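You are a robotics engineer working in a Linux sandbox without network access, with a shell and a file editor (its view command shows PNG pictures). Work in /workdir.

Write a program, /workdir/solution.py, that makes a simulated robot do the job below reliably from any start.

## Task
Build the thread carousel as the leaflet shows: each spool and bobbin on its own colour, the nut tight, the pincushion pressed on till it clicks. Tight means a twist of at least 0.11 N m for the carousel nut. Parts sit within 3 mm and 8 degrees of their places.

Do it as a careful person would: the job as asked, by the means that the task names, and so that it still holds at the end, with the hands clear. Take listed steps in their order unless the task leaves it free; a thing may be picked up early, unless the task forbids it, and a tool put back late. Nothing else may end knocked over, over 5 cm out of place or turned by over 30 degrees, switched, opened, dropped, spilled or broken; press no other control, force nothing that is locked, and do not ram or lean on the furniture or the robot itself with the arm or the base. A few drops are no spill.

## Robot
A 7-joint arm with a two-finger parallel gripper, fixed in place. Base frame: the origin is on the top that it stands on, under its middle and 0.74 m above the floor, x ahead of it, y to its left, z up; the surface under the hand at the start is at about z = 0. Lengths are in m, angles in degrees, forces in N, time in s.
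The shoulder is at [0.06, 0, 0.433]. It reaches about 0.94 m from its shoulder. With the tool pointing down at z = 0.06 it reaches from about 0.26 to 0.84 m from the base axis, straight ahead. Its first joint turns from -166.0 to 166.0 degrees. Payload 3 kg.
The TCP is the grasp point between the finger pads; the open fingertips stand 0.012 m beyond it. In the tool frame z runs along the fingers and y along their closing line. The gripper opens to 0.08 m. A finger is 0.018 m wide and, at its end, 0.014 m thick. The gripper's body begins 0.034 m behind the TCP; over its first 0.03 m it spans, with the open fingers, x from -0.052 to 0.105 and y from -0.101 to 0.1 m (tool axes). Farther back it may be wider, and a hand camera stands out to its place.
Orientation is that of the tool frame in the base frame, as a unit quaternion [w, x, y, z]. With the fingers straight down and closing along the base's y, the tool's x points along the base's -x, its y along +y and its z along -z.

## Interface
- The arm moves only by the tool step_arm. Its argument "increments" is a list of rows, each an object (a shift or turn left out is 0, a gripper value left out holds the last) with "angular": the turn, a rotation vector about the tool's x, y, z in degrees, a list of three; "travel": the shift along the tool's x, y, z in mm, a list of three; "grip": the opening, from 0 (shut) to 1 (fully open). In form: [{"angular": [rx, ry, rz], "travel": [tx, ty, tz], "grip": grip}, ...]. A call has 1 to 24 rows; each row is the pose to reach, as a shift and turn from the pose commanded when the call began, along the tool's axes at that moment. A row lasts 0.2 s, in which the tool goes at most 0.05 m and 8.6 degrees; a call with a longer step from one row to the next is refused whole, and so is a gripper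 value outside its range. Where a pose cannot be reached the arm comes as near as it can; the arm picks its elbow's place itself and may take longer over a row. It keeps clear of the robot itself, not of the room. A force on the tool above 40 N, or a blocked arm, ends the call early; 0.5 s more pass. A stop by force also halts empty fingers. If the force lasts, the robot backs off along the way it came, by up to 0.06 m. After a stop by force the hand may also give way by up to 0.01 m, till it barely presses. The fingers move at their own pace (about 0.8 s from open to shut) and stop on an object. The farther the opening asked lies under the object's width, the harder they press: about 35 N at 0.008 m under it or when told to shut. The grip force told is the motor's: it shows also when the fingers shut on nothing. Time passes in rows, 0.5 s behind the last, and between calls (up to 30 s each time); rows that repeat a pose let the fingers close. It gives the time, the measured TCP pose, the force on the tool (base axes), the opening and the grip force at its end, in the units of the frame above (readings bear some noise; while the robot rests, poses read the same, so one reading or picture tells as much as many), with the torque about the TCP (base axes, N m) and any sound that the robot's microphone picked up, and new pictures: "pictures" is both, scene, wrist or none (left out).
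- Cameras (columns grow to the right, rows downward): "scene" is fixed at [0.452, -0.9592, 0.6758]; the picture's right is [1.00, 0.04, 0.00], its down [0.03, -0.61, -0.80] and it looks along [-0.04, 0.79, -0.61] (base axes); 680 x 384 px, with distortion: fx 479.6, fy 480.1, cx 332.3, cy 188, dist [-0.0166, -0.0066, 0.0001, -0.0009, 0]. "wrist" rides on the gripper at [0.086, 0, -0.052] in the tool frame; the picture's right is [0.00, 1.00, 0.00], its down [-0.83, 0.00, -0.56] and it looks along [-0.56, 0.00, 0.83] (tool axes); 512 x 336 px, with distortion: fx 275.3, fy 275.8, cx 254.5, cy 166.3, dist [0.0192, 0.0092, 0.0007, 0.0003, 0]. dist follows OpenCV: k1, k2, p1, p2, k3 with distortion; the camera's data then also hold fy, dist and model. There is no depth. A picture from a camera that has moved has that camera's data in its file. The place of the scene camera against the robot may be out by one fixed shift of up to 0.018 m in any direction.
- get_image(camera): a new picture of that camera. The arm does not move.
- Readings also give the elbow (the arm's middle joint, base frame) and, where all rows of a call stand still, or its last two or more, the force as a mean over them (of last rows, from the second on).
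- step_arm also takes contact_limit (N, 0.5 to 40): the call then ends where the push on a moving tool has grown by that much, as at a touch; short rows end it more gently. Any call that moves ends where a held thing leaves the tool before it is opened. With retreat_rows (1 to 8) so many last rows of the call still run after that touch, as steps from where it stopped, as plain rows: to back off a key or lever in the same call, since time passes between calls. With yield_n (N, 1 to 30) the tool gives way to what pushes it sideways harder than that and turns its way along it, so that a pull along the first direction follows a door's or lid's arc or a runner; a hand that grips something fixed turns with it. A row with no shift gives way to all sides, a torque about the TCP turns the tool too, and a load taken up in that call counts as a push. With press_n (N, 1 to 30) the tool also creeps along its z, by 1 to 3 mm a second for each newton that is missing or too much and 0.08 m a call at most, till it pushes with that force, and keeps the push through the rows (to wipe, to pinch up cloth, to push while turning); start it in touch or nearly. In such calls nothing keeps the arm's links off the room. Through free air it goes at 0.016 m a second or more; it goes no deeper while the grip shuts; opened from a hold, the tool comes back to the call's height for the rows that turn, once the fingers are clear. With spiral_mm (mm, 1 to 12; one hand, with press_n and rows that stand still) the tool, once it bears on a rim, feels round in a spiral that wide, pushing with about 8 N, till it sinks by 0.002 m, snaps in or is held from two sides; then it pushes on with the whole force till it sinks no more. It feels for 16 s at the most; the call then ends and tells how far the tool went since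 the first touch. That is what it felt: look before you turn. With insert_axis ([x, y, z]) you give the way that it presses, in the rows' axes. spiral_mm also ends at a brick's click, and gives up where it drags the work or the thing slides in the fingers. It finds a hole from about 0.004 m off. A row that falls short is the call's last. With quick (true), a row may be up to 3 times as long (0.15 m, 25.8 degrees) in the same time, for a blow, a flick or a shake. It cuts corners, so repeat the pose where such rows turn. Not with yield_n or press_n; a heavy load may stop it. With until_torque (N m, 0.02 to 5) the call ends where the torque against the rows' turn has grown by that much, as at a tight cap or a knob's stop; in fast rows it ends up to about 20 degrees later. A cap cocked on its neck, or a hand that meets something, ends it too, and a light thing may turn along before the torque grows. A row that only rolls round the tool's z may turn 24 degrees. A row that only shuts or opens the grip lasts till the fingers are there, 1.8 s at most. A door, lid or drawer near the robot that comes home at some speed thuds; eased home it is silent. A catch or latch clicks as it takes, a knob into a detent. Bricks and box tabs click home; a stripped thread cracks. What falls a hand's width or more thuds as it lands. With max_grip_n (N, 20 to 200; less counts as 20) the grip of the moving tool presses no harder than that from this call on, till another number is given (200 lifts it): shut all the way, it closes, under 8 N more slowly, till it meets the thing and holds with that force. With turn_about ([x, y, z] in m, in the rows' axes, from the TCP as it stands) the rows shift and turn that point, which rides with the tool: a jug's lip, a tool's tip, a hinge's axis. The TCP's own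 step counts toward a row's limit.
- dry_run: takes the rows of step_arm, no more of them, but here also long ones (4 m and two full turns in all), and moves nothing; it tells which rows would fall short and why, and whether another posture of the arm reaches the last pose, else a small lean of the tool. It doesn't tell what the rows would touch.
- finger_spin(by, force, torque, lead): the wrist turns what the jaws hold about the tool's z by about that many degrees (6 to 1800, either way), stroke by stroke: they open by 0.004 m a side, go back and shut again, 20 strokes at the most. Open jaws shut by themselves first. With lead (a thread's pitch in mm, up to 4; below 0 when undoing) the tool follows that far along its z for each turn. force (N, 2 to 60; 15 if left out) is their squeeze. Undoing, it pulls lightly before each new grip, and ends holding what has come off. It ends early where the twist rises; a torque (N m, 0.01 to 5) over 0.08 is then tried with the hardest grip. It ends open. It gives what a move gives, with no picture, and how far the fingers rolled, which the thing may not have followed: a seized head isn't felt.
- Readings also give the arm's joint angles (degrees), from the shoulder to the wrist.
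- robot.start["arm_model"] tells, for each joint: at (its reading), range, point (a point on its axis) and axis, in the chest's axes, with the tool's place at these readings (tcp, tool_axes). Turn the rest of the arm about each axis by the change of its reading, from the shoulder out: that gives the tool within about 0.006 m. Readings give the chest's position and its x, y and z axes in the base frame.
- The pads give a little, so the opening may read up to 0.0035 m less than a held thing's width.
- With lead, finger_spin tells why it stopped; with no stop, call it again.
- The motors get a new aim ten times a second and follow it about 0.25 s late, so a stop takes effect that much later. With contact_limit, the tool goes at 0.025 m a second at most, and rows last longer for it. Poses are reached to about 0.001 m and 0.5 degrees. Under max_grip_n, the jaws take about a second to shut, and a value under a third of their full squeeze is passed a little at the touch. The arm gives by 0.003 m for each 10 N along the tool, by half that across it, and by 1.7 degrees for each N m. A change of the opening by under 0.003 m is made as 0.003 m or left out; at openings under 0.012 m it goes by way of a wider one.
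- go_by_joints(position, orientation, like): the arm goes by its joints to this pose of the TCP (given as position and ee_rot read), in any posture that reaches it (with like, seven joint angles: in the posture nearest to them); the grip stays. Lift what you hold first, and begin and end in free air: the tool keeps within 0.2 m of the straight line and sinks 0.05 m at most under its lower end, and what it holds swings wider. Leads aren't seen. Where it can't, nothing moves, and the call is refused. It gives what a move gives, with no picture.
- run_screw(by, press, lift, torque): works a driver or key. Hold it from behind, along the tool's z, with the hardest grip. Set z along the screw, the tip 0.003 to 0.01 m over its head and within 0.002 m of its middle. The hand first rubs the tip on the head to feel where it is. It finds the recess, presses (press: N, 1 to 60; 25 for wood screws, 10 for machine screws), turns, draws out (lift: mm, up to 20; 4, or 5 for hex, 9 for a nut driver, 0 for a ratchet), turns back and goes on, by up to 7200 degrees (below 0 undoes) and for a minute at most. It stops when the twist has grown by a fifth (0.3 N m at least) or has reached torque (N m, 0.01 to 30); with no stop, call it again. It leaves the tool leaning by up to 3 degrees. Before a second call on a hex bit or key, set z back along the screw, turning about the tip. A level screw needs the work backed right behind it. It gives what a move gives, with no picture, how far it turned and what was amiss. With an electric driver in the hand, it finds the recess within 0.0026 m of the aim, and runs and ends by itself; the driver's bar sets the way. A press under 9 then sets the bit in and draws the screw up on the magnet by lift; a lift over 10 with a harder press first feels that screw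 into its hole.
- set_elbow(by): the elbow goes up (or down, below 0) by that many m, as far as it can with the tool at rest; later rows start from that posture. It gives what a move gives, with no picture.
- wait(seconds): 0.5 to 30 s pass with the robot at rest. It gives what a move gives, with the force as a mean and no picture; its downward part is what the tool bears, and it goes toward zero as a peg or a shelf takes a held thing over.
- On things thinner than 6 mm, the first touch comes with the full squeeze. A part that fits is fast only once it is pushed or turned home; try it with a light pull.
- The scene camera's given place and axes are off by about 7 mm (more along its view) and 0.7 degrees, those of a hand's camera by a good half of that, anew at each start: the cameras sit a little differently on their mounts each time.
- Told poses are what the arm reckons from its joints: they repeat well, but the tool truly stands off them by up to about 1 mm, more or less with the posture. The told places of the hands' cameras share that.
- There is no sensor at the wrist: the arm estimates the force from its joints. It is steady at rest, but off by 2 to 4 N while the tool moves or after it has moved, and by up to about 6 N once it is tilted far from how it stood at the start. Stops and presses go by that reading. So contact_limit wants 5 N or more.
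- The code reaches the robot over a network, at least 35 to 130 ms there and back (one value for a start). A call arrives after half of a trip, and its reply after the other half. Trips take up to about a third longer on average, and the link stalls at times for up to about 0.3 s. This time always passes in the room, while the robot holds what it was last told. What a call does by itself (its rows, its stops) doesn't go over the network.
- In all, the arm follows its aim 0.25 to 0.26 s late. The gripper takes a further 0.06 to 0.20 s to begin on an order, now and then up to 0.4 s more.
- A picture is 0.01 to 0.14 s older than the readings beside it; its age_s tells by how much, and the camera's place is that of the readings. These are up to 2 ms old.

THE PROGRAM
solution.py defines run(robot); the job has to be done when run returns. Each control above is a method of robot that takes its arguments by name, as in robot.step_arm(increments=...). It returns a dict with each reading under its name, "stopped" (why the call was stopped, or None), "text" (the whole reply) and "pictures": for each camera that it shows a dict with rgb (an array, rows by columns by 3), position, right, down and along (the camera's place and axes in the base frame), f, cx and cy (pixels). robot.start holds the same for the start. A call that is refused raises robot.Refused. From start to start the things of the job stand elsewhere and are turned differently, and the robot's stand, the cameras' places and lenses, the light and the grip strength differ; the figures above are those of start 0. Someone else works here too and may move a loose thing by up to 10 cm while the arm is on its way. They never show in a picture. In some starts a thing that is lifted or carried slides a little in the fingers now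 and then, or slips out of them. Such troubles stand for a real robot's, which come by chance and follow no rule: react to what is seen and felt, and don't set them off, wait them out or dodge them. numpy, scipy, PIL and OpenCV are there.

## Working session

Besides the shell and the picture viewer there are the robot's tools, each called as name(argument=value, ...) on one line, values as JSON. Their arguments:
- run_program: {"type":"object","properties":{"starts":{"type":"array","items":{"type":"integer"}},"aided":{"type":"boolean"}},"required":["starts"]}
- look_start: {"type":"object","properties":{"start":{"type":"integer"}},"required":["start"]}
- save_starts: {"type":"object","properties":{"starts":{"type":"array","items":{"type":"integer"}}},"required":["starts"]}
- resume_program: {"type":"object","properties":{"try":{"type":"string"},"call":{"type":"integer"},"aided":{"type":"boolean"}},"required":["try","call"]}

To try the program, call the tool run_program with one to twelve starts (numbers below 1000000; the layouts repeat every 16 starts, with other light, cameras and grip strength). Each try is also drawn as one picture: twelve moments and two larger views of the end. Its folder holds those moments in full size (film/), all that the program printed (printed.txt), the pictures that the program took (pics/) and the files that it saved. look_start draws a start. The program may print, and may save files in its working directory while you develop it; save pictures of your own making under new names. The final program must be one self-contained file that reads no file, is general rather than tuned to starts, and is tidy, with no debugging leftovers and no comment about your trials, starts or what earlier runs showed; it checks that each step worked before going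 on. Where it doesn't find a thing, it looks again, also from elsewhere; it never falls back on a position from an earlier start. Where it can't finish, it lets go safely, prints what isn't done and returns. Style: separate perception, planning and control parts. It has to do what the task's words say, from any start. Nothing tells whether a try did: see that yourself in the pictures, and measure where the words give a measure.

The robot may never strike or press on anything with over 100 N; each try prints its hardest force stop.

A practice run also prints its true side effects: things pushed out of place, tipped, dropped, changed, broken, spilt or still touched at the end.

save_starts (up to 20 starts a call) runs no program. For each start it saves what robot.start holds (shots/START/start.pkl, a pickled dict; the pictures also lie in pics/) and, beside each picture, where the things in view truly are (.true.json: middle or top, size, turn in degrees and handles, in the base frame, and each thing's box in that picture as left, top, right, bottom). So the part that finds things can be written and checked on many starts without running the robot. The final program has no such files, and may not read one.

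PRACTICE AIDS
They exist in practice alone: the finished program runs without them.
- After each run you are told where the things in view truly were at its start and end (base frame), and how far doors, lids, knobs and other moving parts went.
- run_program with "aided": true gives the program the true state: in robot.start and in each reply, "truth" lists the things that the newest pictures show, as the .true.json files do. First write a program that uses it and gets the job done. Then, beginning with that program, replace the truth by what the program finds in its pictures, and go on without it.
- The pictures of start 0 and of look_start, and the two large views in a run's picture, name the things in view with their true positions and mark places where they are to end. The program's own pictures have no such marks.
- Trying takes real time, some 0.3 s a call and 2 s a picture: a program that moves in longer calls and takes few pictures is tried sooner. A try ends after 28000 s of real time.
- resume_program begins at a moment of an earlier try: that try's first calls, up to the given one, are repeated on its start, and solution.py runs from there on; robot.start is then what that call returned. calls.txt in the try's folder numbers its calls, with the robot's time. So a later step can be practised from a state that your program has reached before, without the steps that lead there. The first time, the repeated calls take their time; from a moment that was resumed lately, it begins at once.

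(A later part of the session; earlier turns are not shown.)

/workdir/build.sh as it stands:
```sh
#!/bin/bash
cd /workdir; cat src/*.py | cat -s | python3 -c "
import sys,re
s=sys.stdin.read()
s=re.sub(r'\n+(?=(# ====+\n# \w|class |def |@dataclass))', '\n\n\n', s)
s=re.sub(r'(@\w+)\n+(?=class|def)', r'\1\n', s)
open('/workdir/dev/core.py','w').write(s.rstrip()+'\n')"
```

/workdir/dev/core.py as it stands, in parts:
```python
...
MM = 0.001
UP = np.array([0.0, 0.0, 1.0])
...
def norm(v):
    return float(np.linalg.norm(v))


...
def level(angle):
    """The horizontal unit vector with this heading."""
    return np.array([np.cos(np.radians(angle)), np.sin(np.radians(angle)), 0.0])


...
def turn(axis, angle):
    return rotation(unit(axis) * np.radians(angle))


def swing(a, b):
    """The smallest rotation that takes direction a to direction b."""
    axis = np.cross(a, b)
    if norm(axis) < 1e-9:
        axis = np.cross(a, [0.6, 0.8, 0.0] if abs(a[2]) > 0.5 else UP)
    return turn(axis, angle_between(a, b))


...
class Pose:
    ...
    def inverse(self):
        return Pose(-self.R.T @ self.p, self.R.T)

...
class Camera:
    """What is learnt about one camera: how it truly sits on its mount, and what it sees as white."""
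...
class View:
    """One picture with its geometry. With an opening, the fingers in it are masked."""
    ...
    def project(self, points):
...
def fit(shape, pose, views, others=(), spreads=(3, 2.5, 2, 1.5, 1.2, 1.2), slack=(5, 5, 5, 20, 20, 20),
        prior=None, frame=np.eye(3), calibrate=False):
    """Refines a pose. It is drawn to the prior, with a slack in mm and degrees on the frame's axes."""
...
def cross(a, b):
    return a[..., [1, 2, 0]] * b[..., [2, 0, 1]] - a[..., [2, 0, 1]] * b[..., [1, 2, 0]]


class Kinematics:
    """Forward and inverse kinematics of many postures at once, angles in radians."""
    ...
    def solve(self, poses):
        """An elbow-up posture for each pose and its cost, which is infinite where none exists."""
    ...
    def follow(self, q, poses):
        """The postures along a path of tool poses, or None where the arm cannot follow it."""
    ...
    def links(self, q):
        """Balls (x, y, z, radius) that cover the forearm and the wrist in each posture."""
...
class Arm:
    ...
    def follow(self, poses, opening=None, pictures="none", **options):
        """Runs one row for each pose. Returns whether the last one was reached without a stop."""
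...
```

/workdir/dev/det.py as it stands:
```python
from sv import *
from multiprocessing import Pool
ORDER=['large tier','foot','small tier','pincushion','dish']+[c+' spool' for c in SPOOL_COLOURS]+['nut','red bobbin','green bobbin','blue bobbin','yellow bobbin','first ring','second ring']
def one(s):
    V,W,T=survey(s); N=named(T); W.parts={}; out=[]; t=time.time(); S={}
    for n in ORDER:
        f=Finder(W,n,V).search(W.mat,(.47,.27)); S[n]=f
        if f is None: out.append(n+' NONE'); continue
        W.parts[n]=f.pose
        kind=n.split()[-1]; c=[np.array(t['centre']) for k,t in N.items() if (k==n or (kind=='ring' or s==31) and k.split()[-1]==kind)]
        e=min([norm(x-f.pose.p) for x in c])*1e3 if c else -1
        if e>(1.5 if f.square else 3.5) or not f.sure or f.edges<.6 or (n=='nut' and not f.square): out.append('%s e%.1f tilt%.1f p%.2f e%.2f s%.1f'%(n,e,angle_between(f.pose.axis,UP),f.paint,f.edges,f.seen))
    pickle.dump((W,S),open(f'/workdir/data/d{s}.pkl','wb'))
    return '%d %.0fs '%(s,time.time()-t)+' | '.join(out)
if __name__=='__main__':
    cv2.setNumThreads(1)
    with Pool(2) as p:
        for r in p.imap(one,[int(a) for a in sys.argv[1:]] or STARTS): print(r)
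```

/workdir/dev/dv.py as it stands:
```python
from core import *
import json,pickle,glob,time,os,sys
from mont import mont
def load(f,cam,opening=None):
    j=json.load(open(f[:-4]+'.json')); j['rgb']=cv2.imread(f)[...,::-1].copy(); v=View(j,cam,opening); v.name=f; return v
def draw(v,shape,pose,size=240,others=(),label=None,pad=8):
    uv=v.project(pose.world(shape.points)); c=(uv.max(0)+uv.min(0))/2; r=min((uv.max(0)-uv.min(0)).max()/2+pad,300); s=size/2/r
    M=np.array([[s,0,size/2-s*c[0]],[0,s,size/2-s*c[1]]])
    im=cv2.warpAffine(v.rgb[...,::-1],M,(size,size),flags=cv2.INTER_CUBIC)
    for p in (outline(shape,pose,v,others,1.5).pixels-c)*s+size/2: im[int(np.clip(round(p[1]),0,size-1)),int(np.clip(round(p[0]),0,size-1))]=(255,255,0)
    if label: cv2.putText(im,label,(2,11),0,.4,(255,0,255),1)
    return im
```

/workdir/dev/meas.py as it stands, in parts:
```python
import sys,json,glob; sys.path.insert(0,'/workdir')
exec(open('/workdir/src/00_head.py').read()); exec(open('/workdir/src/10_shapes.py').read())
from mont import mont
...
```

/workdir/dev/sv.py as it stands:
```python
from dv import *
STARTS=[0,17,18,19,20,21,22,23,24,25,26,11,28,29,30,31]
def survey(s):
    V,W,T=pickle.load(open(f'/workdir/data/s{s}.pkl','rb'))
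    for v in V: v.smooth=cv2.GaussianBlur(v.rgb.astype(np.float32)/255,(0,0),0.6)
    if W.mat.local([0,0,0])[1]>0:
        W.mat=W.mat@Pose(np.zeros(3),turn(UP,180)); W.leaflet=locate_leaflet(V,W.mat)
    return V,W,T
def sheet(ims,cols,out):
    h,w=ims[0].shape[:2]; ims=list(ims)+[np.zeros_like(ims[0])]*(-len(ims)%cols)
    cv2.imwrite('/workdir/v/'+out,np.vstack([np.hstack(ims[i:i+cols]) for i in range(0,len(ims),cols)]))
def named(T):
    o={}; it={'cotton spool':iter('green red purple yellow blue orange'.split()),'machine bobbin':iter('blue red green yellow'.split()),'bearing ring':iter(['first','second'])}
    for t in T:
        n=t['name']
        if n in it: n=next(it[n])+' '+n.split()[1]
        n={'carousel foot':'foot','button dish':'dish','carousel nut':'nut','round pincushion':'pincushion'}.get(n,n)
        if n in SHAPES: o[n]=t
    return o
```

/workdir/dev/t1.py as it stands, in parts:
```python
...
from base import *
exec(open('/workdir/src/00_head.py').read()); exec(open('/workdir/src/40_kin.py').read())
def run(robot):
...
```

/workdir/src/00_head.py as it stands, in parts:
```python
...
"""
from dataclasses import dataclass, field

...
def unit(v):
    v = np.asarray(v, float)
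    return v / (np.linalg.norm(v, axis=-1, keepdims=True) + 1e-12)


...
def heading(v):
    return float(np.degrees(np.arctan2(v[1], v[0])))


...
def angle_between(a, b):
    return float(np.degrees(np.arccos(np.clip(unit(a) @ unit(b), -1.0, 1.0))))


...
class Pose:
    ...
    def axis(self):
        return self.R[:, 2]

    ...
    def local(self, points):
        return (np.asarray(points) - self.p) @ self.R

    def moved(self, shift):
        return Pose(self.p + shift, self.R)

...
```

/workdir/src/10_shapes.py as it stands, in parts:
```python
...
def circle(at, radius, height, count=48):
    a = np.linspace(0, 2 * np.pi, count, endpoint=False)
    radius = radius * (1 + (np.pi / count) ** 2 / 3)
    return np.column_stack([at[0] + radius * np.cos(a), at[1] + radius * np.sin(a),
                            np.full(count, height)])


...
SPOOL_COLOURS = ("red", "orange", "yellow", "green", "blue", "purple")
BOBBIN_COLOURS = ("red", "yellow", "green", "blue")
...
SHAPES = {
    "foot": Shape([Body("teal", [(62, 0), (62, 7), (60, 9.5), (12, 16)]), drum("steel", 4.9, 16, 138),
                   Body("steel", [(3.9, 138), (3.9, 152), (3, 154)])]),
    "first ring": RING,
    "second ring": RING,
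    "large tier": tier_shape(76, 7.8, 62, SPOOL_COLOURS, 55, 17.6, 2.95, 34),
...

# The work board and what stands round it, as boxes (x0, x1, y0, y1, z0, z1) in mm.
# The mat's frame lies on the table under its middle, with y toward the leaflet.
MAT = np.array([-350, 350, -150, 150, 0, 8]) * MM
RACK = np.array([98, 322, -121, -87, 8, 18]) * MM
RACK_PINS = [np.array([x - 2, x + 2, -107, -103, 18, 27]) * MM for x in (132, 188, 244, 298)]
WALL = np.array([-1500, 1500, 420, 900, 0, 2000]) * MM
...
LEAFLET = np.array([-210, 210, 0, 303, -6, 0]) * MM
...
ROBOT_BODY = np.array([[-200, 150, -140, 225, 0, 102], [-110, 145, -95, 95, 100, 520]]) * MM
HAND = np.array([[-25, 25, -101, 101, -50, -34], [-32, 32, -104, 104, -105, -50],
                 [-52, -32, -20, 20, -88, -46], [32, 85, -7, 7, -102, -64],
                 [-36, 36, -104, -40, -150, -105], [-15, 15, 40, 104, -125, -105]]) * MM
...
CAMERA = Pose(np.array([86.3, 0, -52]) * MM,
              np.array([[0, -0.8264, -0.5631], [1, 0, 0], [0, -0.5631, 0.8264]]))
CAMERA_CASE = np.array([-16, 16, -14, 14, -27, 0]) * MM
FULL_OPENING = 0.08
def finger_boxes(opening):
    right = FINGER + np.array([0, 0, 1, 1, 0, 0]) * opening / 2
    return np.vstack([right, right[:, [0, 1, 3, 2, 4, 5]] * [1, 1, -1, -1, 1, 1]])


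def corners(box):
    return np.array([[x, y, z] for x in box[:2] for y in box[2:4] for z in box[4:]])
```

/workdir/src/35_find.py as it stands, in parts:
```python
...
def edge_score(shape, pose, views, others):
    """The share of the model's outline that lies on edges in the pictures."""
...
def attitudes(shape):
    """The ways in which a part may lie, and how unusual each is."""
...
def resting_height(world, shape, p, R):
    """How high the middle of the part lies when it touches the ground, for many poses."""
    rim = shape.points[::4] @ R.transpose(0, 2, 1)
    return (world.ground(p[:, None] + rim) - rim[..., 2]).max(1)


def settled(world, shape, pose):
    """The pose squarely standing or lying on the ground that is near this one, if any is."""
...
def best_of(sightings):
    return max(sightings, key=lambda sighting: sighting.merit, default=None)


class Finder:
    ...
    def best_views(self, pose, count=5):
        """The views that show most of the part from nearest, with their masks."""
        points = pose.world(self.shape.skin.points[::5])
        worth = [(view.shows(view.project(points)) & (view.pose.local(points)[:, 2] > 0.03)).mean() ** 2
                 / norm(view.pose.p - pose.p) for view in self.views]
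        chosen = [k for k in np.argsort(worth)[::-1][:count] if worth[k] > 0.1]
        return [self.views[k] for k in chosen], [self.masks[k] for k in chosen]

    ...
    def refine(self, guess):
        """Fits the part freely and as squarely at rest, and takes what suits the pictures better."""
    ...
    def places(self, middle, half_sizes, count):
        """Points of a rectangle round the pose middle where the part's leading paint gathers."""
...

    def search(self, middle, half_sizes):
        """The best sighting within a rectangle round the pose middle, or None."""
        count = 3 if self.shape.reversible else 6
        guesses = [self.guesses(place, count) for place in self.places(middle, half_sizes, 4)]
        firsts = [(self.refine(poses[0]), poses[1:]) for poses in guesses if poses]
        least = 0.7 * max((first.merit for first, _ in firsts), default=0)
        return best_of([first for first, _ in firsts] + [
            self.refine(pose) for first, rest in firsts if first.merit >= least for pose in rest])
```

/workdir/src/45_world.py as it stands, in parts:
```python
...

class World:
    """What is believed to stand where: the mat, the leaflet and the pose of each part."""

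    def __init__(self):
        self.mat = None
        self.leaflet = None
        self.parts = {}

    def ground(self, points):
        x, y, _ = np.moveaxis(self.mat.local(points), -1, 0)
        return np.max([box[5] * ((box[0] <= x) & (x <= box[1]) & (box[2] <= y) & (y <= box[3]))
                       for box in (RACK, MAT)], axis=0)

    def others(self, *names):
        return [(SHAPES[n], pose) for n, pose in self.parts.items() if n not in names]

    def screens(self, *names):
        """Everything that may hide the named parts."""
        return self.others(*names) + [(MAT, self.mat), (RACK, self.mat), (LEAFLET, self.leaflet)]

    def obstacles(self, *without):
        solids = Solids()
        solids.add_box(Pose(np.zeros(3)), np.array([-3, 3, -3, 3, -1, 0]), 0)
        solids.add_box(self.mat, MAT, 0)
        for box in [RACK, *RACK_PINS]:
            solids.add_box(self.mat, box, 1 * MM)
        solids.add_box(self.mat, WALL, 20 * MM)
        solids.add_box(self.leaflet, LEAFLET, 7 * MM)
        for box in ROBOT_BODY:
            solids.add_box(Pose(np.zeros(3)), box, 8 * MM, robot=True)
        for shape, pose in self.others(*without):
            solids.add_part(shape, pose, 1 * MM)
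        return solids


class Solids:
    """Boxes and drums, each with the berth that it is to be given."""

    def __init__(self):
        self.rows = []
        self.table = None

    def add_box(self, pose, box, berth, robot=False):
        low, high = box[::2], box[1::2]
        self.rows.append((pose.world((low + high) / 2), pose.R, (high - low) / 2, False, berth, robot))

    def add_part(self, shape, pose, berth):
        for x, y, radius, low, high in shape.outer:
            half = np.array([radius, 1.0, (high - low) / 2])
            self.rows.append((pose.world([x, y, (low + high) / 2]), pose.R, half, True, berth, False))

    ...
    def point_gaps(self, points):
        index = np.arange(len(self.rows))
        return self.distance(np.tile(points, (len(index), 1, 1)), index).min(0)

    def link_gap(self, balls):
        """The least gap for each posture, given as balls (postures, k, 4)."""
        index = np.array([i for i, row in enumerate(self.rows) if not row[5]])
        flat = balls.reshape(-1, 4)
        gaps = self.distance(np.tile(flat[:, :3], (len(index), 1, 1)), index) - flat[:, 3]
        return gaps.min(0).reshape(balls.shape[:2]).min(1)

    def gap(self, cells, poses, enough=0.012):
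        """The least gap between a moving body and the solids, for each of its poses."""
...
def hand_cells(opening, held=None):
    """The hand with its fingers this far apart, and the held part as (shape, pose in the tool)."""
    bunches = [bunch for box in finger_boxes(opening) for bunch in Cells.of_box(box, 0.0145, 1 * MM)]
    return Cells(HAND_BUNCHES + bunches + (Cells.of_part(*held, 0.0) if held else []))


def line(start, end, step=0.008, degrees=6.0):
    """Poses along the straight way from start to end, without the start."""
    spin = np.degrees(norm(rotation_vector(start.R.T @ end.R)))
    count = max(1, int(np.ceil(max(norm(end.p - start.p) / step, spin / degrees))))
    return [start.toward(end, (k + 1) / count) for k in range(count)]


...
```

View /workdir/v/a.png

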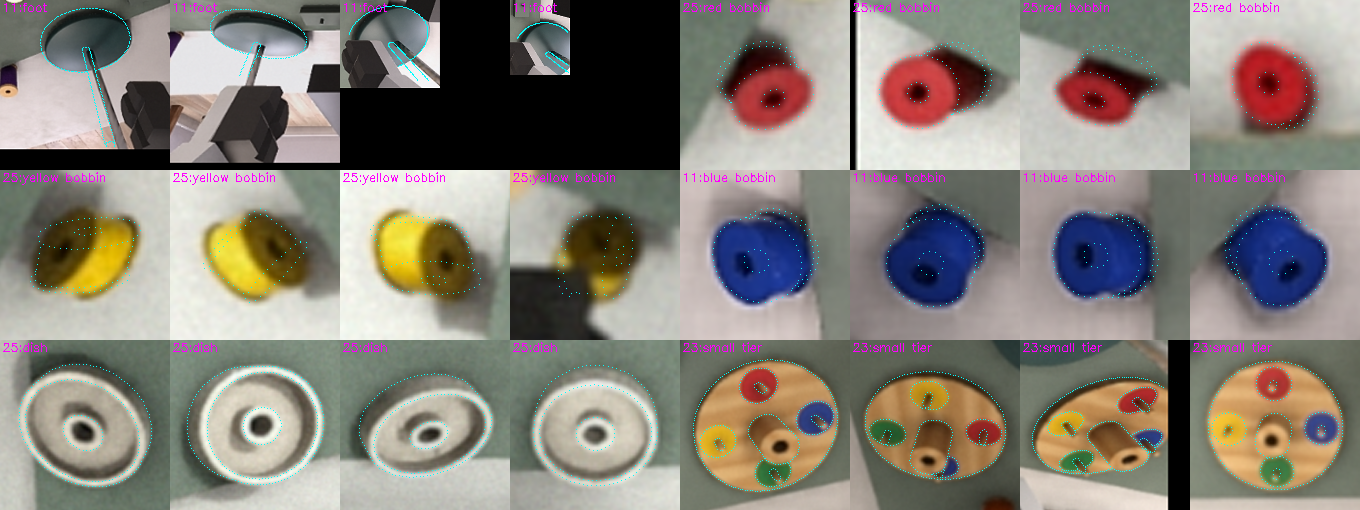

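```bash
cd /workdir; python3 - <<'E'
s=open('src/35_find.py').read()
a=s.index("    def search(")
s=s[:a]+'''    def improve(self, sighting):
        """Where the edges agree poorly, starts afresh from other attitudes on the same spot."""
        if sighting is None or sighting.edges > 0.72 or sighting.paint < -0.2:
            return sighting
        pose = sighting.pose
        if self.shape.radius > 0.04:
            sole = Pose(self.shape.height / 2 * UP)
            stand = (pose @ sole.inverse()).p
            starts = [Pose(stand, R @ swing(pose.axis, UP) @ pose.R) @ sole for R in [np.eye(3)] + [
                turn(level(a), tilt) for tilt in (3, 6.5) for a in range(0, 360, 45)]]
        else:
            R = attitudes(self.shape)[0]
            heights = resting_height(self.world, self.shape, np.tile(pose.p, (len(R), 1)), R)
            starts = [Pose(np.array([*pose.p[:2], (z + pose.p[2]) / 2]), axes) for z, axes in zip(heights, R)]
        views, _ = self.best_views(pose, 3)
        spread = max(2.0, 2 * MM * views[0].f[0] / norm(views[0].pose.p - pose.p)) if views else 0
        tried = [fit(self.shape, start, views, self.others, (spread, spread, 2)) for start in starts if views]
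        tried.sort(key=lambda p: -edge_score(self.shape, p, views, self.others))
        return best_of([sighting] + [self.refine(start) for start in tried[:3]])

    def search(self, middle, half_sizes):
        """The best sighting within a rectangle round the pose middle, or None."""
        guesses = [self.guesses(place, 3) for place in self.places(middle, half_sizes, 4)]
        firsts = [(self.refine(poses[0]), poses[1:]) for poses in guesses if poses]
        least = 0.7 * max((first.merit for first, _ in firsts), default=0)
        return self.improve(best_of([first for first, _ in firsts] + [
            self.refine(pose) for first, rest in firsts if first.merit >= least for pose in rest]))
'''
open('src/35_find.py','w').write(s)
E
./build.sh; cd dev; export OMP_NUM_THREADS=1 OPENBLAS_NUM_THREADS=1; sed -i 's/e>(1.5 if/e>(2 if/' det.py; python3 det.py
```

```text
0 16s 
17 13s 
18 12s 
19 13s 
20 14s 
21 14s 
22 13s 
23 14s 
24 14s 
25 20s yellow spool e2.4 tilt90.0 p0.76 e0.66 s3.8
26 13s nut e-1.0 tilt134.2 p0.77 e0.81 s8.3
11 16s 
28 12s 
29 12s nut e-1.0 tilt134.7 p0.61 e0.82 s7.6
30 12s 
31 13s orange spool e100.9 tilt0.0 p0.74 e0.83 s4.5 | yellow spool e151.4 tilt0.0 p0.75 e0.81 s6.9 | green spool e2.1 tilt90.0 p0.70 e0.74 s2.6 | purple spool e92.9 tilt0.0 p0.59 e0.76 s6.9 | nut e0.9 tilt9.3 p0.86 e0.72 s9.6 | first ring e243.1 tilt18.4 p0.89 e0.76 s11.7
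```

```bash
cd /workdir
python3 - <<'E'
s=open('src/45_world.py').read()
a=s.index('class World:'); b=s.index('class Solids:')
s=s[:a]+'''class World:
    """What is believed to stand where: the mat, the leaflet and the pose of each part."""

    def __init__(self):
        self.mat = None
        self.leaflet = None
        self.parts = {}
        self.built = []

    def ground(self, points):
        x, y, _ = np.moveaxis(self.mat.local(points), -1, 0)
        return np.max([box[5] * ((box[0] <= x) & (x <= box[1]) & (box[2] <= y) & (y <= box[3]))
                       for box in (RACK, MAT)], axis=0)

    def seat(self, name):
        """Where the part belongs on the carousel, and how far the post or peg rises above that."""
        carrier, half = CARRIERS[name], SHAPES[name].height / 2
        shape, pose = SHAPES[carrier], self.parts[carrier]
        if carrier != "foot":
            return pose @ Pose(shape.pegs[name.split()[0]] + half * UP), shape.peg_length
        rise = SHAPES["nut"].height - KNOB_TOP if name == "pincushion" else shape.height - STACK[name]
        return pose @ Pose((STACK[name] + half - shape.height / 2) * UP), rise

    def put(self, name, pose):
        """Records a part's pose; whatever is built onto it goes along."""
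        if name in self.built:
            change = pose @ self.parts[name].inverse()
            for rider in self.riders(name):
                self.parts[rider] = change @ self.parts[rider]
        self.parts[name] = pose

    def riders(self, name):
        return [n for n in self.built if n != name and name in (CARRIERS[n], "foot")]

    def loose(self):
        return [name for name in self.parts if name not in self.built]

    def without(self, *names):
        world = copy(self)
        world.parts = {n: pose for n, pose in self.parts.items() if n not in names}
        world.built = [n for n in self.built if n not in names]
        return world

    def ahead(self, name):
        """The world as it will be when this part's turn has come."""
        world = self.without()
        for earlier in ORDER[1:ORDER.index(name)]:
            if earlier not in world.built:
                world.parts[earlier] = world.seat(earlier)[0]
                world.built.append(earlier)
        return world

    def others(self, *names):
        return [(SHAPES[n], pose) for n, pose in self.parts.items() if n not in names]

    def screens(self, *names):
        """Everything that may hide the named parts."""
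        return self.others(*names) + [(MAT, self.mat), (RACK, self.mat), (LEAFLET, self.leaflet)]

    def floor(self):
        solids = Solids()
        solids.add_box(Pose(np.zeros(3)), np.array([-3, 3, -3, 3, -1, 0]), 0)
        solids.add_box(self.mat, MAT, 0)
        return solids

    def things(self, *without):
        solids = Solids()
        for box in [RACK, *RACK_PINS]:
            solids.add_box(self.mat, box, 0)
        solids.add_box(self.mat, WALL, 20 * MM)
        solids.add_box(self.leaflet, LEAFLET, 6 * MM)
        for box in ROBOT_BODY:
            solids.add_box(Pose(np.zeros(3)), box, 8 * MM, robot=True)
        for shape, pose in self.others(*without):
            solids.add_part(shape, pose, 0.5 * MM)
        return solids

    def obstacles(self, *without):
        solids = self.things(*without)
        solids.rows += self.floor().rows
        return solids


'''+s[b:]
open('src/45_world.py','w').write(s)
s=open('src/00_head.py').read()
s=s.replace("from dataclasses","from copy import copy\nfrom dataclasses")
open('src/00_head.py','w').write(s)
s=open('src/10_shapes.py').read()
s=s.replace('''# The work board and''','''# The leaflet's steps, what each part goes onto, and the heights on the post above the foot's sole.
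SPOOLS = [f"{colour} spool" for colour in SPOOL_COLOURS]
BOBBINS = [f"{colour} bobbin" for colour in BOBBIN_COLOURS]
ORDER = ["foot", "first ring", "large tier", *SPOOLS, "second ring", "small tier", *BOBBINS,
         "dish", "nut", "pincushion"]
CARRIERS = {name: "large tier" if name in SPOOLS else "small tier" if name in BOBBINS else "foot"
            for name in ORDER}
KNOB_TOP = 19.1 * MM
STACK = {"first ring": 16 * MM, "large tier": 24 * MM, "second ring": 86 * MM, "small tier": 94 * MM,
         "dish": 130 * MM, "nut": 142 * MM, "pincushion": 142 * MM + KNOB_TOP}

# The work board and''')
open('src/10_shapes.py','w').write(s)
E
cat > src/50_grasp.py <<'E'

# =============================================================================
# Planning: grasps, seats and places to set things down
# =============================================================================

@dataclass
class Grip:
    """How a kind of part is held, in mm and degrees."""
    width: float        # between the pads
    inset: float        # from the pads' edges to the point of the axis that they pinch
    heights: tuple      # of that point above the underside, the best first
    pitches: tuple      # of the hand when the part is upright
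    rights_itself: float  # the tilt from which it falls back onto its underside


GENTLE_PITCHES = (0, -10, 10, -20, 20, -28, 28, 36, 45)
ALL_PITCHES = GENTLE_PITCHES + (-36, -45, -55, 55, 63, 70, 80, 90)
GRIPS = {
    "foot": Grip(9.8, 9, (127,), (0, -10, 10, -20, 20, 30, 40), 3),
    "ring": Grip(29.8, 3, (5, 6.2), ALL_PITCHES, 45),
    "large tier": Grip(25, 7, (51, 55), GENTLE_PITCHES, 6),
    "small tier": Grip(25, 7, (28, 31), GENTLE_PITCHES, 10),
    "spool": Grip(28, 7, (22, 30, 36), ALL_PITCHES, 12),
    "bobbin": Grip(20.6, 4, (7, 9), ALL_PITCHES, 38),
    "dish": Grip(56, 4, (7, 9), ALL_PITCHES, 40),
    "nut": Grip(30, 6, (13, 16), ALL_PITCHES + (105, 120), 20),
    "pincushion": Grip(50, 9, (24.5,), ALL_PITCHES, 15),
}


def grip_of(name):
    return GRIPS.get(name) or GRIPS[name.split()[-1]]


@dataclass
class Hold:
    """A part between the fingers, with its pose in the tool frame."""
    name: str
    pose: Pose
    width: float
    cost: float = 0.0

    @property
    def shape(self):
        return SHAPES[self.name]

    @property
    def by_ends(self):
        return abs(self.pose.axis[1]) > 0.7

    @property
    def pitch(self):
        return float(np.degrees(np.arctan2(self.pose.axis[0], -self.pose.axis[2])))


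def holds(name):
    grip, shape = grip_of(name), SHAPES[name]
    found = []
    for pitch in grip.pitches:
        R = tool_axes(0, pitch).T
        pinch = np.array([(grip.inset - 9) * np.clip(pitch / 25, -1, 1), 0, 12 - grip.inset]) * MM
        for rank, height in enumerate(grip.heights):
            pose = Pose(pinch + (shape.height / 2 - height * MM) * R[:, 2], R)
            found.append(Hold(name, pose, grip.width * MM, 0.3 * rank + abs(pitch) / 45))
    if shape.reversible or name == "nut":
        found.append(Hold(name, Pose(np.array([0, 0, 6 * MM]), turn([1, 0, 0], 90)), shape.height, 3.0))
    return sorted(found, key=lambda hold: hold.cost)


@dataclass
class Station:
    """A short straight errand: the tool goes from entry to pose, opens or shuts, and comes back."""
    pose: Pose
    entry: Pose
    posture: np.ndarray
    opening: float
    cost: float


def turns_about(pose, step):
    """The pose turned about its axis in steps, the first with its y level."""
    y = unit(np.cross(pose.axis, UP)) if abs(pose.axis[2]) < 0.9999 else pose.R[:, 1]
    y = unit(y - (y @ pose.axis) * pose.axis)
    R = np.column_stack([np.cross(y, pose.axis), y, pose.axis])
    return [Pose(pose.p, R @ turn(UP, angle)) for angle in np.arange(0, 360, step)]


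class Planner:
    """Chooses how to take a part and how to put it on its seat or on a free spot."""

    ROOMY = 0.008
    HOVER = 0.012
    BLOCKS = np.vstack([corners(box) for box in HAND] + [CAMERA.world(corners(CAMERA_CASE))])

    def __init__(self, kinematics):
        self.kinematics = kinematics
        self.refused = []

    def stations(self, world, name, errands, openings, count=1):
        """Rates errands (pose, way back, cost) by the arm's ease and the room round the hand."""
        errands = [e for e in errands if e[0].world(self.BLOCKS)[:, 2].min() > 0.002 and not any(
            norm(e[0].p - t.p) < 0.01 and norm(e[0].R - t.R) < 0.35 for t in self.refused)]
        if not errands:
            return []
        entries = [pose.moved(back) for pose, back, _ in errands]
        postures, costs = self.kinematics.solve(entries + [pose for pose, _, _ in errands])
        costs = costs.reshape(2, -1).max(0) + [cost for _, _, cost in errands]
        floor, things, found = world.floor(), world.things(name), []
        for rank, opening in enumerate(openings):
            cells = hand_cells(opening)
            live = np.nonzero(costs < 12)[0]
            room = np.full(len(errands), self.ROOMY)
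            for solids, share in ((floor, 0), (things, 0), (things, 1), (things, 0.35), (things, 0.7)):
                if len(live):
                    poses = [errands[k][0].moved(share * errands[k][1]) for k in live]
                    gaps = solids.gap(cells, poses, 0.001 if solids is floor else self.ROOMY)
                    room[live] = room[live] if solids is floor else np.minimum(room[live], gaps)
                    live = live[gaps > 0]
            found += [Station(errands[k][0], entries[k], postures[k], opening,
                              costs[k] + 0.6 * rank + 2 * (1 - room[k] / self.ROOMY) ** 2) for k in live]
            if found and min(station.cost for station in found) < costs.min() + 0.6 * (rank + 1):
                break
        solids, good = world.obstacles(name), []
        for station in sorted(found, key=lambda station: station.cost)[:8 + count]:
            path = self.kinematics.follow(station.posture, line(station.entry, station.pose, 0.03))
            if path is not None and solids.link_gap(self.kinematics.links(path)).min() > 0:
                good.append(station)
                if len(good) == count:
                    break
        return good

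    def picks(self, world, hold, count=1):
        """The best ways of taking the part with this hold."""
        pose, shape = world.parts[hold.name], hold.shape
        faces = [pose] + [pose @ Pose(np.zeros(3), turn([1, 0, 0], 180))] * shape.reversible
        tools = [turned @ hold.pose.inverse() for face in faces for turned in turns_about(face, 10)]
        errands = []
        for tool in (tool for tool in tools if tool.axis[2] < -0.2):
            across = tool.R[:, 1]
            rise = unit(UP - across[2] * across)
            lift = 0.025 + max(0.012, (pose.world(shape.points) - tool.p).dot(rise).max() + 0.006)
            errands.append((tool, lift * rise, 4 * across[2] ** 2))
            if 25 < angle_between(rise, -tool.axis) < 60:
                errands.append((tool, -0.06 * tool.axis, 1 + 4 * across[2] ** 2))
        widest = hold.width if shape.radius > 0.03 or hold.by_ends else 2 * shape.radius
        openings = [min(widest + 2 * side, FULL_OPENING) for side in (0.0065, 0.0035)]
        return self.stations(world, hold.name, errands, openings, count)

    def seatings(self, world, hold, count=1):
        """The best ways of bringing the held part down its post or peg, as far as the hand can go."""
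        if hold.by_ends:
            return []
        seat, rise = world.seat(hold.name)
        opening = max(hold.width, min(2 * hold.shape.radius, hold.width + 0.002)) + 0.007
        tools = [turned @ hold.pose.inverse() for turned in turns_about(seat, 10)]
        drops = np.arange(0, max(rise - 0.005, 0.001), 0.002)
        carrier = Solids()
        carrier.add_part(SHAPES[CARRIERS[hold.name]], world.parts[CARRIERS[hold.name]], 0.5 * MM)
        least = 0.0
        if CARRIERS[hold.name] == "foot":
            gaps = carrier.gap(hand_cells(opening), [tools[0].moved(d * seat.axis) for d in drops], 0.002)
            if gaps[-1] < 0.001:
                return []
            least = drops[np.nonzero(np.append(0, gaps) < 0.001)[0][-1]]
        for drop in (least, least + 0.003, least + 0.006):
            if drop > drops[-1] + 1e-6:
                break
            errands = [(tool.moved(drop * seat.axis), (rise + self.HOVER - drop) * seat.axis,
                        200 * (drop - least)) for tool in tools]
            found = self.stations(world, hold.name, errands, [opening], count)
            if found:
                return found
        return []

    def transfer(self, world, name):
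        """The cheapest (cost, hold, pick) that brings the part straight to its seat, or None."""
        best = None
        for hold in holds(name):
            if best and hold.cost >= best[0] - 0.3:
                break
            if name in ("nut", "pincushion") and abs(hold.pitch) > (11 if name == "nut" else 30):
                continue
            for pick in self.picks(world, hold):
                for seating in self.seatings(world, hold):
                    cost = hold.cost + pick.cost + seating.cost
                    if not best or cost < best[0]:
                        best = (cost, hold, pick)
        return best

    def landings(self, hold):
        """The hand's pitches for setting the part down, as (cost, pitch, height of the TCP)."""
        grip = grip_of(hold.name)
        hand = np.vstack([corners(box) for box in finger_boxes(hold.width + 0.008)])
        found = []
        for pitch in [hold.pitch, *range(-28, 76, 4)]:
            up = tool_axes(0, pitch)[2]
            touch = -(hold.pose.world(hold.shape.points) @ up).min()
            height = max(touch, 1.2 * MM - (hand @ up).min(), 3.5 * MM - (self.BLOCKS @ up).min())
            tilt = angle_between(hold.pose.axis, up)
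            tilt = min(tilt, 180 - tilt) if hold.shape.reversible else tilt
            if tilt <= grip.rights_itself:
                cost = 1.5 * tilt / grip.rights_itself
            elif hold.name == "nut" and tilt < 60:
                cost = 3 + tilt / 30
            elif abs(tilt - 90) < 12 and hold.shape.radius < 0.02:
                cost = 6 + abs(tilt - 90) / 12 + abs(pitch) / 30
            else:
                continue
            if height - touch < 0.006:
                found.append((cost + 300 * (height - touch) + max(pitch - 45, 0) / 60, pitch, height))
        return sorted(found)

    def spots(self, world, name):
        """Free level places on the mat, clear of the carousel to be, the best first."""
        shape = SHAPES[name]
        edge = shape.radius + (0.004 if shape.radius > 0.03 else 0.015)
        x, y = np.meshgrid(*(np.arange(MAT[k] + edge, MAT[k + 1] - edge, 0.01) for k in (0, 2)))
        points = world.mat.world(np.column_stack([x.ravel(), y.ravel(), np.full(x.size, MAT[5])]))
        things = world.things(name)
        room = np.min([things.point_gaps(points + z * UP) for z in (0.005, 0.03)], axis=0) - shape.radius
        costs = (np.maximum(0.05 - room, 0) / 0.025) ** 2 + ((np.hypot(*points.T[:2]) - 0.54) / 0.15) ** 2
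        if name == "foot":
            costs = (costs / 3 + np.linalg.norm(points - world.parts[name].p, axis=1) / 0.1
                     + (np.maximum(y.ravel() - 0.0, 0) / 0.03) ** 2)
        else:
            apart = np.linalg.norm((points - world.parts["foot"].p)[:, :2], axis=1)
            costs += (np.maximum(0.19 - apart, 0) / 0.03) ** 2 + (np.maximum(y.ravel() - 0.05, 0) / 0.06) ** 2
        chosen = []
        for k in np.argsort(costs):
            if room[k] > 0.006 and all(norm(points[k] - other) > 0.035 for other, _ in chosen):
                chosen.append((points[k], costs[k]))
                if len(chosen) == 10:
                    break
        return chosen

    def set_downs(self, world, hold):
        """Ways of setting the held part down where it can be taken again, the best first."""
        found = []
        for spot, spot_cost in self.spots(world, hold.name):
            if found and spot_cost > min(station.cost for station in found):
                break
            errands = []
            for cost, pitch, height in self.landings(hold)[:3]:
                for R in (tool_axes(yaw, pitch) for yaw in range(0, 360, 15)):
                    tool = Pose(spot + height * UP - R @ hold.pose.p * [1, 1, 0], R)
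                    errands.append((tool, (0.025 + min(hold.shape.height, 0.03)) * UP, cost + spot_cost))
            for station in self.stations(world, hold.name, errands, [hold.width + 0.01]):
                later = world.ahead(hold.name)
                later.parts[hold.name] = Pose(spot + hold.shape.height / 2 * UP)
                station.cost += 0 if self.can_take(later, hold.name) else 8
                found.append(station)
        return sorted(found, key=lambda station: station.cost)

    def removal(self, world, name):
        """The cheapest (cost, hold, pick) that lets the part be set down elsewhere, or None."""
        rated = [(hold.cost / 2 + landings[0][0], k, hold) for k, hold in enumerate(holds(name))
                 for landings in [self.landings(hold)] if landings]
        best = None
        for least, _, hold in sorted(rated):
            if best and least >= best[0] - 0.3:
                break
            for pick in self.picks(world, hold):
                if not best or least + pick.cost < best[0]:
                    best = (least + pick.cost, hold, pick)
        return best

    def can_take(self, world, name, limit=3.5):
        return any(pick.cost + hold.cost / 2 < limit for hold in holds(name)
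                   for pick in self.picks(world, hold))

    def blocker(self, world, name):
        """A loose neighbour that has to make way before the part can be taken, or None."""
        near = sorted((norm(world.parts[n].p - world.parts[name].p) - SHAPES[n].radius, n)
                      for n in world.loose() if n != name)
        names = [n for distance, n in near if distance < 0.13]
        for count in range(1, len(names) + 1):
            if self.removal(world.without(*names[:count]), name):
                return names[count - 1]
        return None
E
./build.sh; cd dev; cat > plan.py <<'E'
from sv import *
from multiprocessing import Pool
def desc(st): 
    return 'c%.1f(y%.0f p%.0f)'%(st.cost,heading(-st.pose.R[:,0]),np.degrees(np.arcsin(st.pose.R[2,0])))
def one(s):
    st=pickle.load(open(f'/workdir/shots/{s%16}/start.pkl','rb')); K=Kinematics(st); W,S=pickle.load(open(f'/workdir/data/d{s}.pkl','rb')); W.built=[]
    P=Planner(K); out=[]; t=time.time()
    def stage(n):
        r=P.removal(W,n)
        if not r: out.append(f'{n} CANNOT BE TAKEN blocker {P.blocker(W,n)}'); return False
        d=P.set_downs(W,r[1])
        if not d: out.append(f'{n} NO SPOT'); return False
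        q=d[0].pose@r[1].pose; tilt=angle_between(q.axis,UP); out.append('stage %s psi%.0f %s->%s tilt %.0f'%(n,r[1].pitch,desc(r[2]),desc(d[0]),tilt))
        W.parts[n]=Pose(np.array([*q.p[:2],.008+SHAPES[n].height/2])) if min(tilt,180-tilt)<60 else settled(W,SHAPES[n],q); return True
    f=W.parts['foot']
    if np.ptp(W.ground(f.p+circle((0,0),.055,0)))>0: stage('foot')
    W.built=['foot']
    for n in ORDER[1:]:
        if n=='large tier':
            for m in ORDER[3:]:
                if not P.can_take(W.ahead(m),m): out.append('early'); stage(m)
        for k in range(4):
            r=P.transfer(W,n)
            if r and (r[0]<5 or k): break
            if not stage(n): break
        if not r: out.append(n+' FAILED')
        elif r[0]>2.5 or abs(r[1].pitch)>30: out.append('%s psi%.0f %s->%s'%(n,r[1].pitch,desc(r[2]),desc(P.seatings(W,r[1])[0])))
        W.parts[n]=W.seat(n)[0]; W.built.append(n)
    return '%d %.0fs '%(s,time.time()-t)+' | '.join(out)
if __name__=='__main__':
    with Pool(2) as p:
        for r in p.imap(one,[int(a) for a in sys.argv[1:]] or STARTS): print(r)
E
export OMP_NUM_THREADS=1 OPENBLAS_NUM_THREADS=1; python3 plan.py
```

```text
0 19s first ring psi28 c1.0(y63 p-0)->c1.3(y-30 p28) | second ring psi28 c1.8(y-40 p28)->c1.5(y-30 p28) | yellow bobbin psi45 c0.1(y132 p17)->c1.6(y60 p45) | blue bobbin psi90 c0.2(y138 p0)->c0.8(y152 p90)
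17 26s early | nut CANNOT BE TAKEN blocker None | yellow spool psi-45 c0.4(y-92 p45)->c1.1(y-60 p-45) | green bobbin psi70 c0.1(y91 p-20)->c1.6(y140 p70) | blue bobbin psi90 c0.2(y-93 p-0)->c1.0(y-104 p90) | nut CANNOT BE TAKEN blocker None | nut FAILED
18 30s first ring CANNOT BE TAKEN blocker None | first ring FAILED | early | red bobbin CANNOT BE TAKEN blocker None | green spool psi-45 c0.2(y-128 p45)->c0.3(y59 p-45) | second ring psi-28 c1.3(y-180 p-28)->c1.5(y159 p-28) | red bobbin CANNOT BE TAKEN blocker None | red bobbin FAILED | yellow bobbin psi36 c0.1(y-100 p36)->c1.6(y59 p36) | stage nut psi105 c0.4(y-134 p15)->c5.8(y15 p48) tilt 57
19 24s early | yellow bobbin CANNOT BE TAKEN blocker None | red spool psi36 c0.2(y-50 p36)->c0.0(y-40 p36) | yellow bobbin CANNOT BE TAKEN blocker None | yellow bobbin FAILED | blue bobbin psi-45 c0.2(y27 p-19)->c1.2(y120 p-45) | stage pincushion psi45 c0.2(y134 p28)->c0.8(y15 p45) tilt 0
20 18s early | second ring CANNOT BE TAKEN blocker None | purple spool psi-36 c0.2(y100 p-36)->c0.2(y120 p-36) | second ring CANNOT BE TAKEN blocker None | second ring FAILED | yellow bobbin psi28 c0.6(y130 p28)->c1.3(y60 p28)
21 18s first ring psi36 c0.4(y-10 p36)->c1.0(y20 p36) | yellow spool psi-45 c0.4(y-83 p45)->c1.1(y-10 p-45) | purple spool psi63 c0.3(y89 p-28)->c0.2(y-60 p63) | red bobbin psi28 c0.5(y180 p28)->c1.1(y20 p28)
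22 20s first ring psi45 c1.9(y74 p24)->c1.5(y29 p45) | early | yellow bobbin CANNOT BE TAKEN blocker None | green spool psi-55 c0.2(y86 p35)->c1.0(y-11 p-55) | yellow bobbin CANNOT BE TAKEN blocker None | yellow bobbin FAILED
23 36s early | red spool CANNOT BE TAKEN blocker None | red spool CANNOT BE TAKEN blocker None | red spool FAILED | purple spool psi45 c0.0(y20 p45)->c0.4(y-60 p45) | red bobbin psi63 c0.1(y91 p-21)->c1.2(y0 p63) | green bobbin psi-45 c0.0(y90 p-1)->c2.1(y-20 p-45)
24 20s early | stage nut psi36 c2.0(y-140 p36)->c1.1(y-45 p36) tilt 0 | red spool psi-45 c0.7(y-91 p45)->c0.1(y170 p-45) | green spool psi-55 c0.1(y84 p35)->c0.8(y-20 p-55) | red bobbin psi28 c1.2(y-70 p28)->c1.1(y30 p28) | yellow bobbin psi55 c1.7(y105 p25)->c1.2(y70 p55) | green bobbin psi36 c1.3(y-171 p32)->c1.6(y150 p36) | blue bobbin psi28 c1.1(y-100 p28)->c1.2(y-60 p28)
25 20s stage yellow spool psi90 c1.2(y85 p-0)->c6.9(y15 p0) tilt 90 | yellow spool psi-55 c0.1(y15 p35)->c2.5(y-60 p-55) | purple spool psi55 c0.0(y0 p55)->c0.3(y-60 p55) | yellow bobbin psi70 c0.0(y94 p-14)->c1.1(y50 p70) | green bobbin psi-20 c1.7(y90 p-20)->c1.7(y-20 p-20) | blue bobbin psi-55 c1.3(y10 p-14)->c1.5(y120 p-55)
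26 29s first ring psi28 c0.7(y-7 p32)->c1.3(y30 p28) | early | yellow spool CANNOT BE TAKEN blocker purple spool | early | dish CANNOT BE TAKEN blocker None | early | nut CANNOT BE TAKEN blocker None | yellow spool CANNOT BE TAKEN blocker purple spool | yellow spool FAILED | green spool psi-55 c0.2(y88 p34)->c1.1(y-10 p-55) | red bobbin psi-45 c0.1(y95 p-13)->c1.5(y-150 p-45) | green bobbin psi-10 c1.6(y127 p-13)->c1.0(y30 p-10) | dish CANNOT BE TAKEN blocker None | dish FAILED | nut CANNOT BE TAKEN blocker None | nut FAILED
11 38s foot NO SPOT | first ring psi36 c0.1(y108 p36)->c1.0(y68 p34) | yellow spool psi-45 c0.3(y-173 p45)->c0.1(y-53 p-49) | blue spool psi0 c0.0(y-30 p-0)->c3.1(y-98 p1) | purple spool psi0 c0.0(y-120 p0)->c2.6(y82 p-1) | second ring psi36 c0.0(y69 p36)->c1.0(y68 p34) | red bobbin psi90 c0.1(y-172 p0)->c0.8(y2 p84) | green bobbin psi36 c0.2(y40 p36)->c1.5(y149 p41) | stage blue bobbin psi-36 c0.9(y1 p-10)->c0.3(y-120 p-28) tilt 8
28 34s early | red spool CANNOT BE TAKEN blocker None | red spool CANNOT BE TAKEN blocker None | red spool FAILED | stage yellow spool psi180 c1.3(y170 p-30)->c6.6(y-0 p0) tilt 90 | yellow spool psi-55 c0.1(y90 p35)->c0.7(y-20 p-55) | red bobbin psi36 c0.5(y-170 p36)->c1.2(y20 p36) | green bobbin psi36 c0.1(y-179 p5)->c2.1(y150 p36) | stage pincushion psi45 c0.4(y-165 p25)->c0.2(y45 p45) tilt 0
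29 20s early | stage green bobbin psi0 c0.8(y60 p0)->c1.4(y-30 p0) tilt 0 | early | blue bobbin CANNOT BE TAKEN blocker None | early | nut CANNOT BE TAKEN blocker None | red spool psi36 c0.2(y30 p36)->c0.0(y40 p36) | blue bobbin CANNOT BE TAKEN blocker None | blue bobbin FAILED | nut CANNOT BE TAKEN blocker None | nut FAILED
30 15s first ring psi36 c0.1(y-0 p36)->c1.0(y30 p36) | yellow bobbin psi45 c0.1(y-169 p11)->c1.5(y60 p45) | blue bobbin psi90 c1.5(y90 p7)->c1.2(y-164 p90) | nut psi10 c3.0(y-150 p10)->c0.0(y30 p10)
31 21s stage foot psi0 c0.0(y-50 p0)->c1.0(y-45 p0) tilt 0 | first ring psi28 c1.3(y79 p10)->c1.3(y30 p28) | early | dish CANNOT BE TAKEN blocker None | stage green spool psi80 c2.7(y-91 p-10)->c2.3(y-45 p72) tilt 8 | second ring psi36 c0.1(y-37 p36)->c1.0(y30 p36) | green bobbin psi0 c1.9(y90 p0)->c0.7(y-0 p0) | dish CANNOT BE TAKEN blocker None | dish FAILED
```

```bash
cd /workdir/dev; cat > why.py <<'E'
from sv import *
for a in sys.argv[1:]:
    s,n=a.split(':'); s=int(s)
    st=pickle.load(open(f'/workdir/shots/{s%16}/start.pkl','rb')); K=Kinematics(st); W,S=pickle.load(open(f'/workdir/data/d{s}.pkl','rb')); W.built=['foot']; P=Planner(K)
    p=W.parts[n]; print(a,p.p.round(3),'r %.2f'%norm(p.p[:2]),'mat',W.mat.local(p.p).round(3),'axis',p.axis.round(2),'leaf',W.mat.local(W.leaflet.p).round(3),sorted([(round(norm((q.p-p.p)[:2]),3),k) for k,q in W.parts.items()])[1:3])
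    got=[]; P.stations=lambda w,nm,e,o,c=1: got.append((e,o))
    tot=np.zeros(7,int); bestc=99
    for h in holds(n):
        P.picks(W,h); e,o=got[-1]; e=[x for x in e if x[0].world(P.BLOCKS)[:,2].min()>.002]
        if not e: continue
        c1=K.solve([x[0] for x in e])[1]; c2=K.solve([x[0].moved(x[1]) for x in e])[1]; cells=hand_cells(o[-1])
        g1=W.floor().gap(cells,[x[0] for x in e]); g2=W.things(n).gap(cells,[x[0] for x in e]); ik=np.maximum(c1,c2)
        tot+=[len(e),np.isfinite(c1).sum(),np.isfinite(ik).sum(),(g1>0).sum(),(g2>0).sum(),((g1>0)&(g2>0)).sum(),((g1>0)&(g2>0)&np.isfinite(ik)).sum()]
        bestc=min(bestc,np.where((g1>0)&(g2>0),ik,99).min())
    print('   n,ik,ik2,floor,things,both,all',tot,'best',round(bestc,1))
E
python3 why.py 17:nut "18:first ring" "18:red bobbin" "19:yellow bobbin" "20:second ring" "22:yellow bobbin" "23:red spool" "26:yellow spool" 26:dish 26:nut "28:red spool" "29:blue bobbin" 29:nut 31:dish
```

```text
17:nut [0.845 0.306 0.023] r 0.90 mat [0.289 0.118 0.023] axis [0. 0. 1.] leaf [0.041 0.18  0.002] [(0.139, 'large tier'), (0.2, 'blue bobbin')]
   n,ik,ik2,floor,things,both,all [1260  114  114 1128  552  519    6] best 1.2
18:first ring [ 0.541 -0.333  0.015] r 0.64 mat [ 0.16  -0.076  0.015] axis [-0.02 -0.25  0.97] leaf [-0.02   0.201  0.002] [(0.02, 'red bobbin'), (0.056, 'yellow bobbin')]
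   n,ik,ik2,floor,things,both,all [1116 1030 1011  234    0    0    0] best 99
18:red bobbin [ 0.53  -0.317  0.018] r 0.62 mat [ 0.141 -0.073  0.018] axis [-0.39  0.45  0.8 ] leaf [-0.02   0.201  0.002] [(0.02, 'first ring'), (0.037, 'yellow bobbin')]
   n,ik,ik2,floor,things,both,all [508 376 366 164   0   0   0] best 99
19:yellow bobbin [ 0.758 -0.294  0.008] r 0.81 mat [0.236 0.154 0.008] axis [0.71 0.7  0.01] leaf [0.032 0.209 0.002] [(0.048, 'blue bobbin'), (0.055, 'green bobbin')]
   n,ik,ik2,floor,things,both,all [130  72  72   2  14   0   0] best 99
20:second ring [ 0.192 -0.108  0.01 ] r 0.22 mat [-0.292 -0.075  0.01 ] axis [ 0.07 -0.02  1.  ] leaf [-0.001  0.194  0.002] [(0.079, 'purple spool'), (0.107, 'yellow spool')]
   n,ik,ik2,floor,things,both,all [1048  610  596    0   14    0    0] best 99
22:yellow bobbin [0.827 0.309 0.01 ] r 0.88 mat [0.369 0.037 0.01 ] axis [ 0.99 -0.12  0.08] leaf [-0.097  0.174  0.002] [(0.075, 'pincushion'), (0.137, 'blue bobbin')]
   n,ik,ik2,floor,things,both,all [132  20  20  14  70   8   0] best 99
23:red spool [0.165 0.21  0.029] r 0.27 mat [-0.294 -0.062  0.029] axis [0. 0. 1.] leaf [0.004 0.194 0.002] [(0.091, 'purple spool'), (0.106, 'green spool')]
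   n,ik,ik2,floor,things,both,all [2160 1425 1397 2002    0    0    0] best 99
26:yellow spool [0.17  0.204 0.029] r 0.27 mat [-0.289 -0.068  0.029] axis [0. 0. 1.] leaf [-0.01   0.187  0.002] [(0.099, 'purple spool'), (0.102, 'orange spool')]
   n,ik,ik2,floor,things,both,all [2160 1459 1418 2007    0    0    0] best 99
26:dish [0.475 0.373 0.014] r 0.60 mat [0.016 0.099 0.014] axis [ 0. -0. -1.] leaf [-0.01   0.187  0.002] [(0.121, 'foot'), (0.121, 'small tier')]
   n,ik,ik2,floor,things,both,all [0 0 0 0 0 0 0] best 99
26:nut [0.845 0.258 0.015] r 0.88 mat [ 0.386 -0.017  0.015] axis [ 0.72  0.06 -0.7 ] leaf [-0.01   0.187  0.002] [(0.102, 'yellow bobbin'), (0.123, 'pincushion')]
   n,ik,ik2,floor,things,both,all [30  0  0 14 20 12  0] best 99
28:red spool [0.165 0.196 0.029] r 0.26 mat [-0.294 -0.08   0.029] axis [0. 0. 1.] leaf [-0.001  0.192  0.002] [(0.092, 'purple spool'), (0.107, 'blue spool')]
   n,ik,ik2,floor,things,both,all [2160 1433 1392 2018    0    0    0] best 99
29:blue bobbin [0.672 0.39  0.01 ] r 0.78 mat [0.162 0.168 0.01 ] axis [-0.11  0.99  0.  ] leaf [0.009 0.182 0.002] [(0.115, 'green bobbin'), (0.122, 'large tier')]
   n,ik,ik2,floor,things,both,all [142  88  86  11   0   0   0] best 99
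29:nut [0.897 0.142 0.013] r 0.91 mat [ 0.387 -0.08   0.013] axis [ 0.71 -0.06 -0.7 ] leaf [0.009 0.182 0.002] [(0.152, 'red bobbin'), (0.175, 'yellow bobbin')]
   n,ik,ik2,floor,things,both,all [26  0  0  6 26  6  0] best 99
31:dish [0.475 0.373 0.014] r 0.60 mat [0.017 0.102 0.014] axis [ 0. -0. -1.] leaf [0.023 0.21  0.002] [(0.064, 'blue bobbin'), (0.069, 'nut')]
   n,ik,ik2,floor,things,both,all [0 0 0 0 0 0 0] best 99
```

```bash
cd /workdir/dev; cat > plate.py <<'E'
from sv import *
def box(im,v,pts,col):
    uv=v.project(pts)
    for i in range(8):
        for b in (1,2,4):
            if not i&b:
                seg=np.linspace(pts[i],pts[i|b],30); seg=seg[v.pose.local(seg)[:,2]>.03]
                if len(seg)>1: cv2.polylines(im,[np.int32(v.project(seg))],False,col,1)
ims=[]
for s in (23,26,28,20):
    V,W,T=survey(s)
    for v in V[-2:]:
        im=np.uint8(255*(v.rgb[...,::-1]/255.)**.6).copy(); box(im,v,corners(ROBOT_BODY[0]),(0,255,0)); ims.append(im)
    st=pickle.load(open(f'/workdir/shots/{s%16}/start.pkl','rb')); w=View(st['pictures']['scene'],Camera()); im=np.uint8(255*(w.rgb[...,::-1]/255.)**.6).copy(); box(im,w,corners(ROBOT_BODY[0]),(0,255,0))
    c=np.int32(w.project(np.array([.15,.15 if s!=20 else -.1,.05]))); x=int(np.clip(c[0]-128,0,680-256)); y=int(np.clip(c[1]-84,0,384-168)); ims.append(cv2.resize(im[y:y+168,x:x+256],None,fx=2,fy=2,interpolation=cv2.INTER_CUBIC))
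sheet(ims,3,'a.png')
E
python3 plate.py
```

```text
(no output)
```

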